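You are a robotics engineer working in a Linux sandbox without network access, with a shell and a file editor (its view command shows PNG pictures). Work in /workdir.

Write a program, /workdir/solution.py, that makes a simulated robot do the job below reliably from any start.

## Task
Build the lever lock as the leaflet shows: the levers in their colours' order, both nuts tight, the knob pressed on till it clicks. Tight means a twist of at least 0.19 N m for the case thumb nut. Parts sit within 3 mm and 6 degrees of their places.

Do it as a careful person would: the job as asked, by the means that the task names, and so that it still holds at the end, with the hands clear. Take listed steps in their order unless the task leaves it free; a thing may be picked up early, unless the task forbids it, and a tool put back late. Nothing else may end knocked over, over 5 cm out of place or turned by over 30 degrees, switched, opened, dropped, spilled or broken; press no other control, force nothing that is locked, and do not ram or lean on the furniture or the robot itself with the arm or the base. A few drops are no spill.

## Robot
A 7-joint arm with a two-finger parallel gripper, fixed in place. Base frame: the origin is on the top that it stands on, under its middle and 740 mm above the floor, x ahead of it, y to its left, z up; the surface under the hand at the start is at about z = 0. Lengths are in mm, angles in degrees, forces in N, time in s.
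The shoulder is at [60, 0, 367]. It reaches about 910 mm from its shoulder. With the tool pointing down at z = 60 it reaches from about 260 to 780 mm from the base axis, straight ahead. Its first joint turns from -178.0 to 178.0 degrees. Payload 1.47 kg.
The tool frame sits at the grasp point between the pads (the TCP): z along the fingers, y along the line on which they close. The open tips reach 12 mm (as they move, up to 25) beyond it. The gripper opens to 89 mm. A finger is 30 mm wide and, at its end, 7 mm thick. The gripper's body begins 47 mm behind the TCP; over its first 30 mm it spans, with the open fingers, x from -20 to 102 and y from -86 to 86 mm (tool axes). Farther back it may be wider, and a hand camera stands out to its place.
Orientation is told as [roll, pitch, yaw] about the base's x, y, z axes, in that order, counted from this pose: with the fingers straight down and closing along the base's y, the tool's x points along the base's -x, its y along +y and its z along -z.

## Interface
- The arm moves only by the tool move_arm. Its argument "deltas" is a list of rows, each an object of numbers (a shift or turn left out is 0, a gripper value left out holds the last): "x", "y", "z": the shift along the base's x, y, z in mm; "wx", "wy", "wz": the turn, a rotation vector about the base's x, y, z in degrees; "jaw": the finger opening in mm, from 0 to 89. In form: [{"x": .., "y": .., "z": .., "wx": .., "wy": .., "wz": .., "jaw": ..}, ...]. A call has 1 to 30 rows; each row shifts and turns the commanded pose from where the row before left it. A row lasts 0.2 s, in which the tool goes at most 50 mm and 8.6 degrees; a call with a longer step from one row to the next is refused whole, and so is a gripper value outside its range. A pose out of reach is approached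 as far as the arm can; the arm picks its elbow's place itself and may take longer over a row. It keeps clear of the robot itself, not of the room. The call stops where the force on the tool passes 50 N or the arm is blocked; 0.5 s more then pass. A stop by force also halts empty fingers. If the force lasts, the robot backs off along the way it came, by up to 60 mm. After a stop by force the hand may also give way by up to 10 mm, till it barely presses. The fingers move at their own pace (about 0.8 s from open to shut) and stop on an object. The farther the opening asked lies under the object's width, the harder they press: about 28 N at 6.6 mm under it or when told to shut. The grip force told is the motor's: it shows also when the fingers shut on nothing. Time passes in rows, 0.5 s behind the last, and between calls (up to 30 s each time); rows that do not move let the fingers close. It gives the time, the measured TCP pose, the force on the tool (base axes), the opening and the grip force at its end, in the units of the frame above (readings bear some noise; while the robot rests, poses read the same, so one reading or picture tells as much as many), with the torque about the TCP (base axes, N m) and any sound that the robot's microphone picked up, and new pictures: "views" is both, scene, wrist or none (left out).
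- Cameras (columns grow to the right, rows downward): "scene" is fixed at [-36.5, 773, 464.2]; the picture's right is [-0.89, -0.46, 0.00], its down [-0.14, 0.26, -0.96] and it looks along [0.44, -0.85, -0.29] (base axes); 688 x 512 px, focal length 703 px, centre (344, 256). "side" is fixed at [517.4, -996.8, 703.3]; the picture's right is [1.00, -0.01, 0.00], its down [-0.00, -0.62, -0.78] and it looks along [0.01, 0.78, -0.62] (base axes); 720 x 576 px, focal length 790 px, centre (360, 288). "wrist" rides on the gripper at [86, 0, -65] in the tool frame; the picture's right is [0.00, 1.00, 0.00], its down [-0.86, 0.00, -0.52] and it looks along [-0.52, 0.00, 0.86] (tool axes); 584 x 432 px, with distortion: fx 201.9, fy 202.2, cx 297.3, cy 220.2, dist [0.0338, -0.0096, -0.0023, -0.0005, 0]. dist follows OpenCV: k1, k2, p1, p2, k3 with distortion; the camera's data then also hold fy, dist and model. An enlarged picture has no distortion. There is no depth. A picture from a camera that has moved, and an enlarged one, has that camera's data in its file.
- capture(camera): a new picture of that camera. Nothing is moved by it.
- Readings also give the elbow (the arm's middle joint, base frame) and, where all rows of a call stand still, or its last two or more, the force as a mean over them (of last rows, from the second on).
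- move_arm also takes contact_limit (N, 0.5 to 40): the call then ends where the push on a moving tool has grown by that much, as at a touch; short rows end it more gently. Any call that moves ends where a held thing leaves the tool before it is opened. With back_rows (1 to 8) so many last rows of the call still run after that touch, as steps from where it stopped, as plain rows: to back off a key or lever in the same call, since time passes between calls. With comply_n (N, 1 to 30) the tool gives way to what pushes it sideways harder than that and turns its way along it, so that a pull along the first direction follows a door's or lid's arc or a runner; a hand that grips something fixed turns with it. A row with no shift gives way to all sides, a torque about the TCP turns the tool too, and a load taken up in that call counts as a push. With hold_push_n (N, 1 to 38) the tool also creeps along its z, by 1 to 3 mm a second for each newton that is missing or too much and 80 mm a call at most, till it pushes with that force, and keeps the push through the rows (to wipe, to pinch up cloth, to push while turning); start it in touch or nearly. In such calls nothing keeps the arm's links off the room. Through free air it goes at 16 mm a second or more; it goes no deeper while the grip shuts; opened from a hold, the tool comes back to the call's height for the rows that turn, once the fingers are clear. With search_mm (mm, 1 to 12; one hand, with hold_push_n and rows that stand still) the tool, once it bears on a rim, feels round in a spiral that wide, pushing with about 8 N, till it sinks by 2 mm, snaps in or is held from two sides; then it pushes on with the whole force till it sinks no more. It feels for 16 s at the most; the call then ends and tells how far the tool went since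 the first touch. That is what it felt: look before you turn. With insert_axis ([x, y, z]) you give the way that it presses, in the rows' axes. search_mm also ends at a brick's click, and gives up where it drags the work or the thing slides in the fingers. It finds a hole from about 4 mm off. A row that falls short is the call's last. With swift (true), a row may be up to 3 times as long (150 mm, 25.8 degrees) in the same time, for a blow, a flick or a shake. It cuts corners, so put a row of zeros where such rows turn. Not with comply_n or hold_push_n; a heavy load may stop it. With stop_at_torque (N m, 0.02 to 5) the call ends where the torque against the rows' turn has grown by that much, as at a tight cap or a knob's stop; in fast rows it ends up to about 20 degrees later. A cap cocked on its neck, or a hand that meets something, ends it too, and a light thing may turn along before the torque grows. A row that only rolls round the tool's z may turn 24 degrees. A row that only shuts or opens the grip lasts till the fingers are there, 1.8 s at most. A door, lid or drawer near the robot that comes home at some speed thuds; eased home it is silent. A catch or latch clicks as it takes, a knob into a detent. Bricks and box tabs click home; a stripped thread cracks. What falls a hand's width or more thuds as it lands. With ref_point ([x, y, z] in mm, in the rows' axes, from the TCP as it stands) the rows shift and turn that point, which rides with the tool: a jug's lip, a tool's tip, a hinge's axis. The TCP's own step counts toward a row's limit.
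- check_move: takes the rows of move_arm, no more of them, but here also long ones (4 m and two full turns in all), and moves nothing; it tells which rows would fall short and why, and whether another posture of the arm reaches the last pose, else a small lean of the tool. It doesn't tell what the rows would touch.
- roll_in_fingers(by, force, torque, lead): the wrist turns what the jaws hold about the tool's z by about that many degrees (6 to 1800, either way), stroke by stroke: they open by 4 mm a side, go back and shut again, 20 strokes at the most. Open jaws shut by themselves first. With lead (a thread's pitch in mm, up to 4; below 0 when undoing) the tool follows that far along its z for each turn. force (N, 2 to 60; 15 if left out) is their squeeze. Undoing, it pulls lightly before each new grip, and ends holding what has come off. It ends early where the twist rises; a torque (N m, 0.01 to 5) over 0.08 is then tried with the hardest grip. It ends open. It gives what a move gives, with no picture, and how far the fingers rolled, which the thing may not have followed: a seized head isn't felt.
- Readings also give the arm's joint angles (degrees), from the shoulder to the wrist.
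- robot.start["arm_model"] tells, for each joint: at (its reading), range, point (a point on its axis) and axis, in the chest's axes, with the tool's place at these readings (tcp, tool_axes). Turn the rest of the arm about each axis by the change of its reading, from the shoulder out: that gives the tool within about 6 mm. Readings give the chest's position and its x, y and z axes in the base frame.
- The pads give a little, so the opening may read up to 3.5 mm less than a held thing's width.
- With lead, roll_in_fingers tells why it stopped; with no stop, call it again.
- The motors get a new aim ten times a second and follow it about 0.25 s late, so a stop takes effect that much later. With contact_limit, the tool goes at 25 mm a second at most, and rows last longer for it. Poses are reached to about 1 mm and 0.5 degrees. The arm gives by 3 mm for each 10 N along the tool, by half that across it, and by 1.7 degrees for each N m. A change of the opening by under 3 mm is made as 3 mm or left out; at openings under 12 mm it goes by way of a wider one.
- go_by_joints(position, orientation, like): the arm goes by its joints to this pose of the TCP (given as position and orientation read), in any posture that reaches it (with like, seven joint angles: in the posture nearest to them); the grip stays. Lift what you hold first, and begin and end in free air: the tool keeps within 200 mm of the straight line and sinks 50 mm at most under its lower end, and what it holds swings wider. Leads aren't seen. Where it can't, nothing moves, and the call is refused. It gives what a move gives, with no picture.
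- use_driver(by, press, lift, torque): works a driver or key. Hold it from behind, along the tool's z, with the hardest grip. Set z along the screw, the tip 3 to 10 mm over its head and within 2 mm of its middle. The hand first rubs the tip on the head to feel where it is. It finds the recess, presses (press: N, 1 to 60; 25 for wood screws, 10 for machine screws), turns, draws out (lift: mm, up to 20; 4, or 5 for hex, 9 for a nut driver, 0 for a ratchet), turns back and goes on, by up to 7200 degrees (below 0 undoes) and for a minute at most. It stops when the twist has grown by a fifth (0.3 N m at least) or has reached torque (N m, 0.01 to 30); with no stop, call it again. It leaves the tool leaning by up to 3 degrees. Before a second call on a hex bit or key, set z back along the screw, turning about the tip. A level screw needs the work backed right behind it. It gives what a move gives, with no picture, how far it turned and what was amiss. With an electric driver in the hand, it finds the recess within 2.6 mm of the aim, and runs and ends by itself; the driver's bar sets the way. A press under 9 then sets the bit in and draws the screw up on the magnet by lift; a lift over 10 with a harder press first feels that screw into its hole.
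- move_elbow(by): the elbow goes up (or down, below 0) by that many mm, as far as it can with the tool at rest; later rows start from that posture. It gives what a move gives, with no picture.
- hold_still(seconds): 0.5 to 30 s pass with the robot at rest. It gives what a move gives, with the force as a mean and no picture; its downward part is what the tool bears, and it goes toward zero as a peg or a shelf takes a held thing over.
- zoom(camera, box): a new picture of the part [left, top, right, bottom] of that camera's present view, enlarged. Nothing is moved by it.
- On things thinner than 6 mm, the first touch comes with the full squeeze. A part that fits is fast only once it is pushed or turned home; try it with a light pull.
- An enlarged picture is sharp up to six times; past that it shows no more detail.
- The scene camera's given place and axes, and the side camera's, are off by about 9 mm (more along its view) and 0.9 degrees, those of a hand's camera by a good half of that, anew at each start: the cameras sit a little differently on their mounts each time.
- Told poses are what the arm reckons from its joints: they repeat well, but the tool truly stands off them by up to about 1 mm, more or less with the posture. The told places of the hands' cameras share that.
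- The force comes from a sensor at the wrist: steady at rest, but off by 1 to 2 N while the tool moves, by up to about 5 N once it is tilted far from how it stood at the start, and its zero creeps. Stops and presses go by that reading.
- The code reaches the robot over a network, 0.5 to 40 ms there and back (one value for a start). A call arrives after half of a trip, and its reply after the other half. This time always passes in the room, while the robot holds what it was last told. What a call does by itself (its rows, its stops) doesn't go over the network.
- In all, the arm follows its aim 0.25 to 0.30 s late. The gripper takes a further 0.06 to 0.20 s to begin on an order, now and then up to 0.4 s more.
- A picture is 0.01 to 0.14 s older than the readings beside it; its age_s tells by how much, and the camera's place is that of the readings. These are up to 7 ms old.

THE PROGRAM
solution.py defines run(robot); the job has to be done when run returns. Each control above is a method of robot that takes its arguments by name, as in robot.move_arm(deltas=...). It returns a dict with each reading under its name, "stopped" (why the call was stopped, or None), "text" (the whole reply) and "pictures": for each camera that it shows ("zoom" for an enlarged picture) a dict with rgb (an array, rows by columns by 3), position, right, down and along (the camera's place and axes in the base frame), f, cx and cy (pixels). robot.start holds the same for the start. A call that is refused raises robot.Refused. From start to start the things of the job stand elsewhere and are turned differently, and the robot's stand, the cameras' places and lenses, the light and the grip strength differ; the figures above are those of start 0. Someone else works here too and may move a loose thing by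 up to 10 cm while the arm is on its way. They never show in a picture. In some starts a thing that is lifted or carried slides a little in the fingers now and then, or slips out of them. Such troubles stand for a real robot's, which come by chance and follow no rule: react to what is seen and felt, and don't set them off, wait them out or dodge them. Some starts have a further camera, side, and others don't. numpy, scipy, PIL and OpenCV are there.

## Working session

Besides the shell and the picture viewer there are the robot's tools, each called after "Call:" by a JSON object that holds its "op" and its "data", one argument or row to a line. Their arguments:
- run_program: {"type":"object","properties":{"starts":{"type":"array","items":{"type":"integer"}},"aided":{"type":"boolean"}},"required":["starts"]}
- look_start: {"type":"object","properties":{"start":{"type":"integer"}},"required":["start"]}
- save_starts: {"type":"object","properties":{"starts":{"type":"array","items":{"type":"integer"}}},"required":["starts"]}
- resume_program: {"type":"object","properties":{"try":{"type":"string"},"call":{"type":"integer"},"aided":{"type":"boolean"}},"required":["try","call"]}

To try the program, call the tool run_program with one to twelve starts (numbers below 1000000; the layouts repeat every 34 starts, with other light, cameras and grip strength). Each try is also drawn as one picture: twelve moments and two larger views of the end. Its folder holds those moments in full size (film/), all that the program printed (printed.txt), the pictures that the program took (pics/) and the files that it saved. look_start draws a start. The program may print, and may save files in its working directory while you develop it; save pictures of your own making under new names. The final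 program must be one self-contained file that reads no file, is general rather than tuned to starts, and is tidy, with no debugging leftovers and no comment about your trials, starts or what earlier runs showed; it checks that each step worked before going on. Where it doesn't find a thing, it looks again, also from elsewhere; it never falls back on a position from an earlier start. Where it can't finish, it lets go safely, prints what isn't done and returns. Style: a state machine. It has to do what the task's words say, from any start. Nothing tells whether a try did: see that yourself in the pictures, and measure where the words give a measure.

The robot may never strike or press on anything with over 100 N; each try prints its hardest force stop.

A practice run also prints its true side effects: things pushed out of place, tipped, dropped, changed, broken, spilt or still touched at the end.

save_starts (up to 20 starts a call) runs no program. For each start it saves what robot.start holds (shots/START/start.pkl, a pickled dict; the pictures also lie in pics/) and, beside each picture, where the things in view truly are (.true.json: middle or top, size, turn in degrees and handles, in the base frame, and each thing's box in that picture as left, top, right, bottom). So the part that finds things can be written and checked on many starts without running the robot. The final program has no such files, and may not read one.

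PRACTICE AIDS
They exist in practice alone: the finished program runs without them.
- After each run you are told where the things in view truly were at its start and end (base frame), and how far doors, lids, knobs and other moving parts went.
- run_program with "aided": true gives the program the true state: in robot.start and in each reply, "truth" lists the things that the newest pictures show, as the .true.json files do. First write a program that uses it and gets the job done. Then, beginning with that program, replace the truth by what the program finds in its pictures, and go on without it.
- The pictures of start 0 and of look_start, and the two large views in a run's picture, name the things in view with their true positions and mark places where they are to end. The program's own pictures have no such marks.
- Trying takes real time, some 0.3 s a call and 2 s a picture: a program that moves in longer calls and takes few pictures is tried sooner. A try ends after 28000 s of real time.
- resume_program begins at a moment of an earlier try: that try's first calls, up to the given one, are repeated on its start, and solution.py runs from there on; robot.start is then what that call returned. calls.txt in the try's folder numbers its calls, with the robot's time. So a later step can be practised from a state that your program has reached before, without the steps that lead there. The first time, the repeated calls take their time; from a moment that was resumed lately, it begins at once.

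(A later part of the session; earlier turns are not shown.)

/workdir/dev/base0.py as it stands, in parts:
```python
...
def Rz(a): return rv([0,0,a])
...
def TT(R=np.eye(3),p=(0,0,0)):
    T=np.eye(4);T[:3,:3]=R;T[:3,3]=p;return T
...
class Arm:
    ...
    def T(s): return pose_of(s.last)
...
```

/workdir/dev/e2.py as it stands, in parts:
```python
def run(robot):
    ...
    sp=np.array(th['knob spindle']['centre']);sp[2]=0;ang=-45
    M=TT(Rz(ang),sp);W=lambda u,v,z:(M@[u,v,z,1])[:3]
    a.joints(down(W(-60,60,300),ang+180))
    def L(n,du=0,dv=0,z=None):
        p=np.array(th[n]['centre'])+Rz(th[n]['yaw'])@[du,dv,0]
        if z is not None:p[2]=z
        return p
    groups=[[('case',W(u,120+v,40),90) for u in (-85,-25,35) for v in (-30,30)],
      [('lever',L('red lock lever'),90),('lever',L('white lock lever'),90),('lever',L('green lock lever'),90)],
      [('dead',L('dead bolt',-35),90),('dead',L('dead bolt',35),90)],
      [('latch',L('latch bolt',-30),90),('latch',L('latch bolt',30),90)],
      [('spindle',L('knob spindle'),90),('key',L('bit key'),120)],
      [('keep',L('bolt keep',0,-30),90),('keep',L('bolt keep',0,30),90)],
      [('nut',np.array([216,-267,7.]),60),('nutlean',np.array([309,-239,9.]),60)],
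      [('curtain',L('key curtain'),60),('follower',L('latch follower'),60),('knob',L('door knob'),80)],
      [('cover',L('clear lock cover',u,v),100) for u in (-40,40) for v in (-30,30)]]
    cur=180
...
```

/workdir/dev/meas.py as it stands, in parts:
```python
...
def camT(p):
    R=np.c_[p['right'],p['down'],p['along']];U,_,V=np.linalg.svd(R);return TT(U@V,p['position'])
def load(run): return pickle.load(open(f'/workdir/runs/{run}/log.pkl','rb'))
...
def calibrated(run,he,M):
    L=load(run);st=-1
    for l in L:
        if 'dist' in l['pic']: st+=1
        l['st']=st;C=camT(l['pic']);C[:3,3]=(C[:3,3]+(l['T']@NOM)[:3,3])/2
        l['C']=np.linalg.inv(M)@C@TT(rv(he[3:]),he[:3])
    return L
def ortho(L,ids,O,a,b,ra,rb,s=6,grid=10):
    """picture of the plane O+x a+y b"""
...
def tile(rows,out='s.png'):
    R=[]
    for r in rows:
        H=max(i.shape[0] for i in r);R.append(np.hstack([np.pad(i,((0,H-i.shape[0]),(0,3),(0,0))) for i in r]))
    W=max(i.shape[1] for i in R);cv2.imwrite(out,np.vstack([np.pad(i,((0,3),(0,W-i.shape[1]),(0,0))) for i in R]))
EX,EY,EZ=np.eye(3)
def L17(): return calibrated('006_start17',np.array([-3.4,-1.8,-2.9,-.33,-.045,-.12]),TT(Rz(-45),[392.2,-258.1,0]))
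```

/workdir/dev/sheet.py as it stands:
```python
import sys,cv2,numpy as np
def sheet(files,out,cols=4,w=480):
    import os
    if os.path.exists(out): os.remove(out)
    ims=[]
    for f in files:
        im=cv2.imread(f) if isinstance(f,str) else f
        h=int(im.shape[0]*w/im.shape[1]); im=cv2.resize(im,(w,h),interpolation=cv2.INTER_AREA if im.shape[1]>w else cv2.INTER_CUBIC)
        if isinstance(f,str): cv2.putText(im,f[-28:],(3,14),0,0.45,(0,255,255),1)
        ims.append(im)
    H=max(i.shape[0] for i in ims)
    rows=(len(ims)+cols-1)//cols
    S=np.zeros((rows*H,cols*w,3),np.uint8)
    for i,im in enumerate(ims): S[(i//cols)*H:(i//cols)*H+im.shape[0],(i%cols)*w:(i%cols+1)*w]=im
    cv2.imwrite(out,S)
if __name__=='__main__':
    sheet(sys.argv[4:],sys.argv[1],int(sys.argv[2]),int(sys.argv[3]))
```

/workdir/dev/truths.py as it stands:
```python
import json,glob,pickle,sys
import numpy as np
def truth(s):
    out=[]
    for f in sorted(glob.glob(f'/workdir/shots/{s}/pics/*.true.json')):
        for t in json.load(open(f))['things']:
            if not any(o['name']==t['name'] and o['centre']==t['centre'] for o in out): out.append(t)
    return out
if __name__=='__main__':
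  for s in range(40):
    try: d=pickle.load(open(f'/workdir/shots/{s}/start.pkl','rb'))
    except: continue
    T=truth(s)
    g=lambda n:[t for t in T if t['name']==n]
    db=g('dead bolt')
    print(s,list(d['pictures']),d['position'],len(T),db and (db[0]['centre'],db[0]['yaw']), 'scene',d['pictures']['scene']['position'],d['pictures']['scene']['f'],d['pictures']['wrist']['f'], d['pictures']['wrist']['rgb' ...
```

View /workdir/dev/s.png

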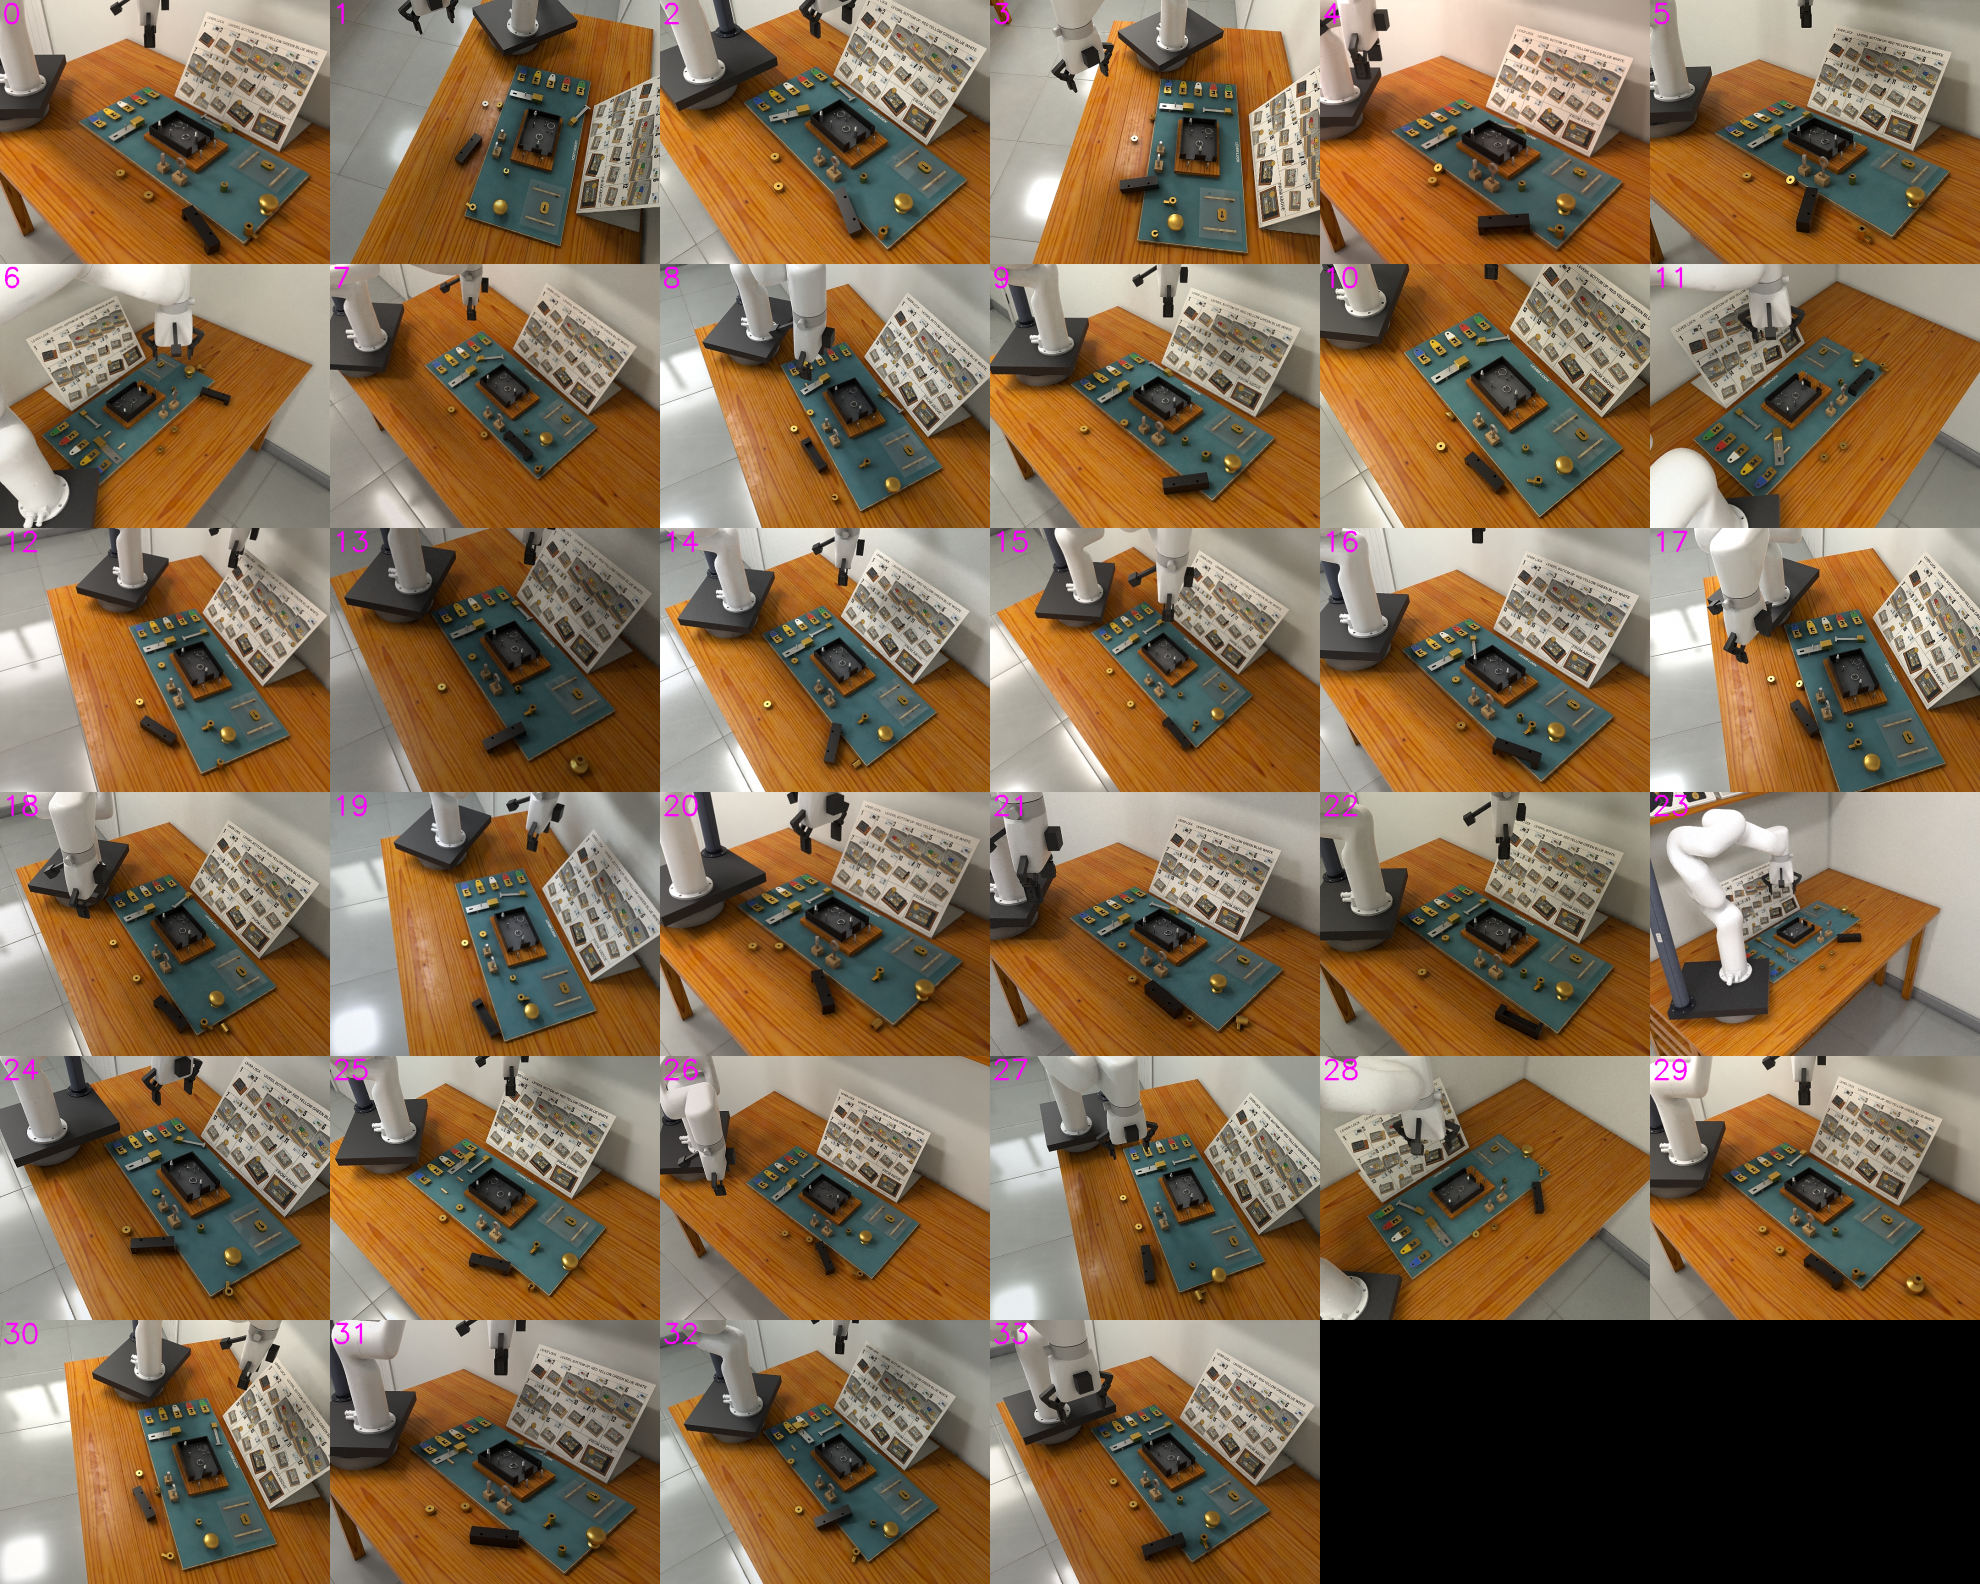

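```bash
cd /workdir/dev; python3 - <<'E'
from meas import *
L=L17()
F=[i for i,l in enumerate(L) if l['tag']=='full']
for i in F: print(i,L[i+1]['tag'],L[i]['C'][:3,3].round().astype(int).tolist(),end='; ')
a=ortho(L,[56],(0,0,11),EX,EY,(-420,-60),(-80,320),s=2.2,grid=20)
b=ortho(L,[202],(0,0,11),EX,EY,(0,360),(-80,320),s=2.2,grid=20)
tile([[a,b]])
E
python3 - <<'E'
import pickle
for s in range(34):
    d=pickle.load(open(f'/workdir/shots/{s}/start.pkl','rb'));print(s,[round(v) for v in d['position']],[round(v) for v in d['orientation']],end=' | ')
print(d['arm_model']['range'])
E
```

```text
0 case [-22, 124, 197]; 7 case [134, 124, 197]; 14 case [51, 259, 197]; 21 case [-70, 272, 197]; 28 case [89, 10, 196]; 35 case [-22, -38, 197]; 42 case [-23, 117, 197]; 49 case [-126, -4, 196]; 56 lever [-120, 177, 196]; 60 lever [-168, 50, 196]; 64 lever [-294, 169, 196]; 68 dead [-28, 41, 197]; 71 dead [-114, 185, 197]; 74 dead [-242, 199, 197]; 77 dead [-74, -77, 197]; 80 dead [-193, 35, 196]; 83 latch [-198, 179, 196]; 86 latch [-24, 180, 196]; 89 latch [-72, 51, 196]; 92 latch [-198, -3, 197]; 95 latch [-198, 172, 196]; 98 spindle [36, 3, 197]; 101 spindle [183, 3, 196]; 104 spindle [104, 134, 198]; 107 spindle [-10, 146, 196]; 110 spindle [143, -104, 196]; 113 spindle [35, -151, 196]; 116 spindle [35, -3, 197]; 119 spindle [-63, -119, 196]; 122 keep [56, -62, 196]; 125 keep [235, -62, 198]; 128 keep [141, 95, 196]; 131 keep [2, 109, 197]; 134 keep [184, -192, 196]; 137 keep [56, -249, 197]; 140 keep [56, -69, 196]; 143 keep [-63, -208, 197]; 146 nut [-92, -84, 197]; 149 nut [95, -83, 196]; 152 nut [-3, 78, 197]; 155 nut [-147, 97, 197]; 158 nut [42, -220, 196]; 161 nut [-92, -278, 196]; 164 nut [-92, -92, 196]; 167 nut [-215, -237, 197]; 170 curtain [182, 57, 196]; 174 curtain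 [350, 57, 197]; 178 curtain [261, 204, 196]; 182 curtain [130, 218, 197]; 186 curtain [303, -65, 196]; 190 curtain [182, -117, 197]; 194 curtain [181, 50, 196]; 198 curtain [71, -81, 196]; 202 cover [196, 192, 196]; 207 cover [317, 72, 196]; 212 cover [197, 19, 197]; 217 cover [196, 188, 197]; 222 cover [85, 57, 197]; 0 [463, 2, 264] [0, 0, 0] | 1 [161, -373, 344] [0, 0, 0] | 2 [407, 221, 337] [0, 0, 0] | 3 [225, -445, 288] [0, 0, 0] | 4 [265, -264, 324] [0, 0, 0] | 5 [489, 52, 315] [0, 0, 0] | 6 [374, -358, 309] [0, 0, 0] | 7 [462, 31, 260] [0, 0, 0] | 8 [387, -284, 317] [0, 0, 0] | 9 [461, -44, 281] [0, 0, 0] | 10 [462, -36, 321] [0, 0, 0] | 11 [516, -138, 275] [0, 0, 0] | 12 [460, 47, 268] [0, 0, 0] | 13 [463, 8, 295] [0, 0, 0] | 14 [462, 20, 266] [0, 0, 0] | 15 [414, -303, 364] [0, 0, 0] | 16 [413, 142, 365] [0, 0, 0] | 17 [247, -339, 271] [0, 0, 0] | 18 [233, -310, 272] [0, 0, 0] | 19 [457, -76, 309] [0, 0, 0] | 20 [424, 197, 314] [0, 0, 0] | 21 [293, -341, 346] [0, 0, 0] | 22 [463, 2, 290] [0, 0, 0] | 23 [354, -194, 297] [0, 0, 0] | 24 [324, 306, 287] [0, 0, 0] | 25 [463, 13, 281] [0, 0, 0] | 26 [219, -380, 296] [0, 0, 0] | 27 [445, 127, 289] [0, 0, 0] | 28 [423, -203, 330] [0, 0, 0] | 29 [458, -65, 364] [0, 0, 0] | 30 [459, -57, 292] [0, 0, 0] | 31 [455, -86, 346] [0, 0, 0] | 32 [403, 150, 308] [0, 0, 0] | 33 [414, 5, 335] [0, 0, 0] | [[-175.0, 175.0], [-116.0, 118.0], [-175.0, 175.0], [-3.0, 181.0], [-175.0, 175.0], [-95.0, 178.0], [-175.0, 175.0]]
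```

View /workdir/dev/s.png

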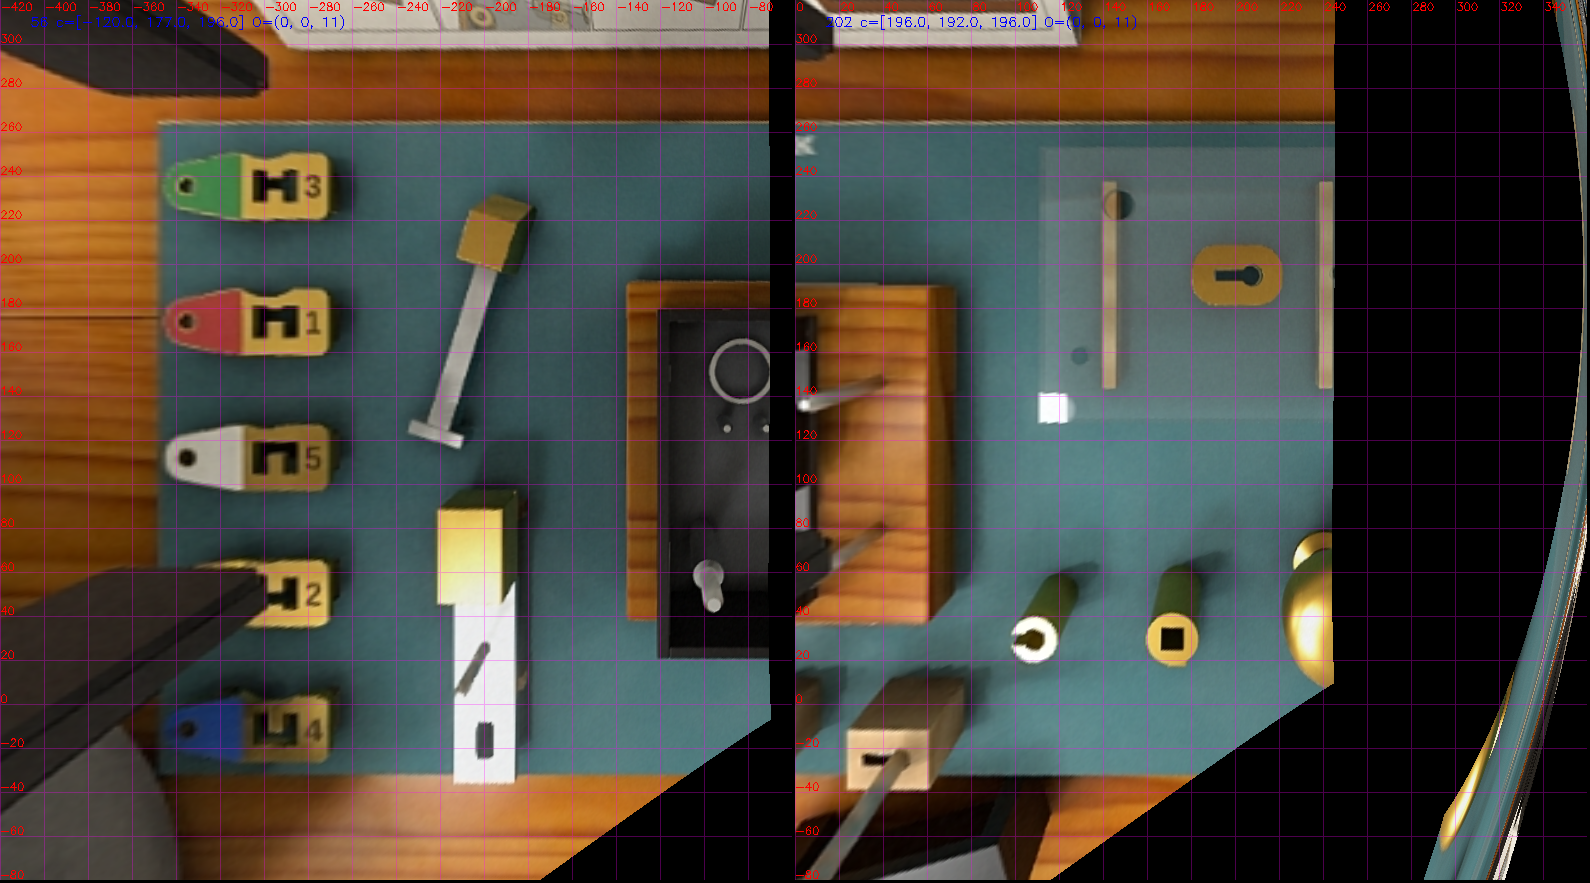

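```bash
cd /workdir/dev; df -h /workdir | tail -1; ls ../runs/006_start17 ../runs/006_start17/pics | head -24; du -sh ../runs/*; head -5 ../runs/006_start17/calls.txt | cut -c1-200; cat e3.py | head -60; cat he_007_start22.npy >/dev/null; python3 - <<'E'
from meas import *
from truths import truth
L=L17()
F=[i for i,l in enumerate(L) if l['tag']=='full']
b=ortho(L,[174],(0,0,11),EX,EY,(160,360),(-60,300),s=1.6,grid=20)
c=ortho(L,[21],(0,0,0),EX,EY,(-330,160),(240,400),s=1.6,grid=20)
he=np.load('he_007_start22.npy');print(he)
M=calibrated('007_start22',he[:6],np.eye(4))
print([(i,l['tag'],l['C'][:3,3].round().tolist()) for i,l in enumerate(M) if l['tag'] not in('case','full')])
tile([[b,c]])
E
```

```text
/dev/vda        252G  2.0G   80G   3% /
../runs/006_start17:
calls.txt
film
film.png
log.pkl
pics
printed.txt
solution.py

../runs/006_start17/pics:
000_scene.json
000_scene.png
000_side.json
000_side.png
000_wrist.json
000_wrist.png
005_wrist.json
005_wrist.png
006_zoom.json
006_zoom.png
007_zoom.json
007_zoom.png
008_zoom.json
008_zoom.png
1.6M	../runs/002_start1
11M	../runs/004_start0
34M	../runs/005_start17
256M	../runs/006_start17
53M	../runs/007_start22
5.3M	../runs/008_start22
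1 2.7 s go_by_joints
2 4.2 s move_arm
3 5.2 s hold_still
4 5.2 s capture
5 5.2 s zoom
def fixed_zoom(a,cam,pt,size,tag):
    p=a.r.start['pictures'][cam];d=np.array(pt)-p['position'];z=d@p['along'];u=p['cx']+p['f']*(d@p['right'])/z;v=p['cy']+p['f']*(d@p['down'])/z;h=size/2/z*p['f']
    a.keep(a.r.zoom(camera=cam,box=[int(u-h),int(v-h*.8),int(u+h),int(v+h*.8)])['pictures']['zoom'],tag)
def run(robot):
    a=Arm(robot);t0=time.time()
    th={t['name']:t for t in robot.start['truth']}
    sp=np.array(th['knob spindle']['centre']);sp[2]=0;ang=-45
    M=TT(Rz(ang),sp);W=lambda u,v,z:(M@[u,v,z,1])[:3]
    a.joints(down(W(-60,60,300),ang+180))
    for yaw in (180,240,120,90):
        a.go(view(W(-46,120,30),ang+yaw,10,260));a.last=robot.hold_still(seconds=.5);a.full('full');a.shot(W(-46,120,40),260,'case')
    a.go(down([380,-60,250],180));a.last=robot.hold_still(seconds=.5);a.full('full');a.shot([170,0,100],300,'plate');a.shot([170,120,100],200,'plate');a.shot([170,-120,100],200,'plate')
    # reach for the nearest lever
    a.go(down([330,-20,120],ang+180))
    for n in ('blue lock lever','yellow lock lever'):
      for yaw in (180,0):
        for tilt in (0,10,20,30,40):
            p=np.array(th[n]['centre'])+Rz(ang)@[18,0,0];R=Rz(ang)@Ry(tilt)@Rz(yaw)@R0
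            T=TT(R,p-R[:,2]*22)
            A=a.T;mid=TT(R,A[:3,3]);w=rvec(R@A[:3,:3].T);d=T[:3,3]-A[:3,3]
            r=robot.check_move(deltas=[dict(zip(['wx','wy','wz'],map(float,w))),dict(zip('xyz',map(float,d)))])
            print(n,yaw,tilt,a.kin.ik(T)[0].round(),r['text'])
    # gripper pictures
    side=robot.start['pictures']['side'];c=side['position'];P=W(-40,-110,130)
    az=np.degrees(np.arctan2(*(P-c)[1::-1]));print('az',az)
    el=np.degrees(np.arctan2(c[2]-P[2],np.linalg.norm((P-c)[:2])))
    a.go(down(W(-100,-50,200),ang+180))
    for yaw in (az,az+90):
        R=Rz(az)@Ry(el*.8)@Rz(yaw-az)@R0
        a.go(TT(R,P))
        for w in (89,50,30,12,0):
            a.jaw(w);a.last=robot.hold_still(seconds=.5);a.full('full');fixed_zoom(a,'side',P-R[:,2]*20,150,'grip')
            if w in (89,12): fixed_zoom(a,'side',P-R[:,2]*120,400,'gripfar')
    # touches
    P=W(-40,-110,0)
    for w in (0,10,20,30,45,60,89):
        a.go(down(P+[0,0,32],ang+180),jaw=w);a.last=robot.hold_still(seconds=1)
        a.last=robot.move_arm(deltas=[{'z':-1}]*24,contact_limit=2)
        r=a.last;r2=robot.hold_still(seconds=.5);a.last=r2
        print(w,r['width'],r['position'],r['ft_force'],r['stopped'],r2['position'],r2['ft_force'])
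    print(r['text'])
    T=down(P+[0,0,60],ang+180)
    for d in ([0,0,0],[0,0,0],[0,0,0],[.3,0,0],[.3,0,0],[.3,.2,0],[.3,.2,0],[0,0,-10],[0,0,-10],[0,0,-20]):
        T2=T.copy();T2[:3,3]+=d;a.go(T2);print(d,(a.T[:3,3]-T2[:3,3]).round(2),a.last['orientation'],a.last['time_s'])
    a.save()
[-2.38983338  2.97885331 -9.81473691  0.25111538 -0.31595385  0.45172657]
[(9, 'plate', [468.0, -58.0, 326.0]), (10, 'plate', [468.0, -58.0, 326.0]), (11, 'plate', [468.0, -58.0, 326.0]), (13, 'grip', [335.0, -567.0, 476.0]), (14, 'gripfar', [335.0, -567.0, 476.0]), (16, 'grip', [335.0, -567.0, 476.0]), (18, 'grip', [335.0, -567.0, 476.0]), (20, 'grip', [335.0, -567.0, 476.0]), (21, 'gripfar', [335.0, -567.0, 476.0]), (23, 'grip', [335.0, -567.0, 476.0]), (25, 'grip', [372.0, -525.0, 452.0]), (26, 'gripfar', [372.0, -525.0, 452.0]), (28, 'grip', [372.0, -525.0, 452.0]), (30, 'grip', [372.0, -525.0, 452.0]), (32, 'grip', [372.0, -525.0, 452.0]), (33, 'gripfar', [372.0, -525.0, 452.0]), (35, 'grip', [372.0, -525.0, 452.0])]
```

```bash
cd /workdir/dev; python3 - <<'E'
from meas import *
from truths import truth
L=L17()
b=ortho(L,[174],(0,0,11),EX,EY,(160,360),(-60,300),s=1.6,grid=20)
he=np.load('he_007_start22.npy')
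M=calibrated('007_start22',he[:6],np.eye(4))
pl=[ortho(M,[8],(0,0,z),EX,EY,(-200,260),(-220,240),s=1.25,grid=40) for z in (100,)]
# leaflet plane: foot v=305, lean
ims=[]
for s in range(34):
    d=pickle.load(open(f'/workdir/shots/{s}/start.pkl','rb'));T={t['name']:t for t in truth(s)}
    sp=T['knob spindle']['centre'];ang=T['red lock lever']['yaw'];K=TT(Rz(ang),[sp[0],sp[1],0])
    best=None
    for cam in ('side','scene'):
        p=d['pictures'][cam];C=np.linalg.inv(K)@camT(p)
        up=np.array([0,np.sin(np.radians(25)),np.cos(np.radians(25))])
        im=ortho([dict(pic=p,C=C)],[0],(0,300,0),EX,up,(-320,160),(205,320),s=1,grid=1000)
        if best is None or (s in(1,3,6,11,23,28,19,30) and cam=='scene'): best=im
    cv2.putText(best,str(s),(0,110),0,.6,(255,0,255),2);ims.append(best)
tile([[b]+pl]+[ims[i:i+4] for i in range(0,34,4)])
print([ (t['name'],t['centre'],t['size']) for t in truth(0)][10:])
E
```

```text
[('clear lock cover', [769.0, -295.0, 27.0], [150.0, 116.0, 15.0]), ('knob spindle', [499.0, -293.0, 41.0], [11.0, 11.0, 59.0]), ('bit key', [544.0, -339.0, 53.0], [28.0, 7.0, 84.0]), ('case thumb nut', [462.0, -383.0, 7.0], [25.0, 25.0, 13.0]), ('case thumb nut', [384.0, -304.0, 7.0], [25.0, 25.0, 13.0]), ('door knob', [747.0, -436.0, 33.0], [46.0, 45.0, 44.0])]
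```

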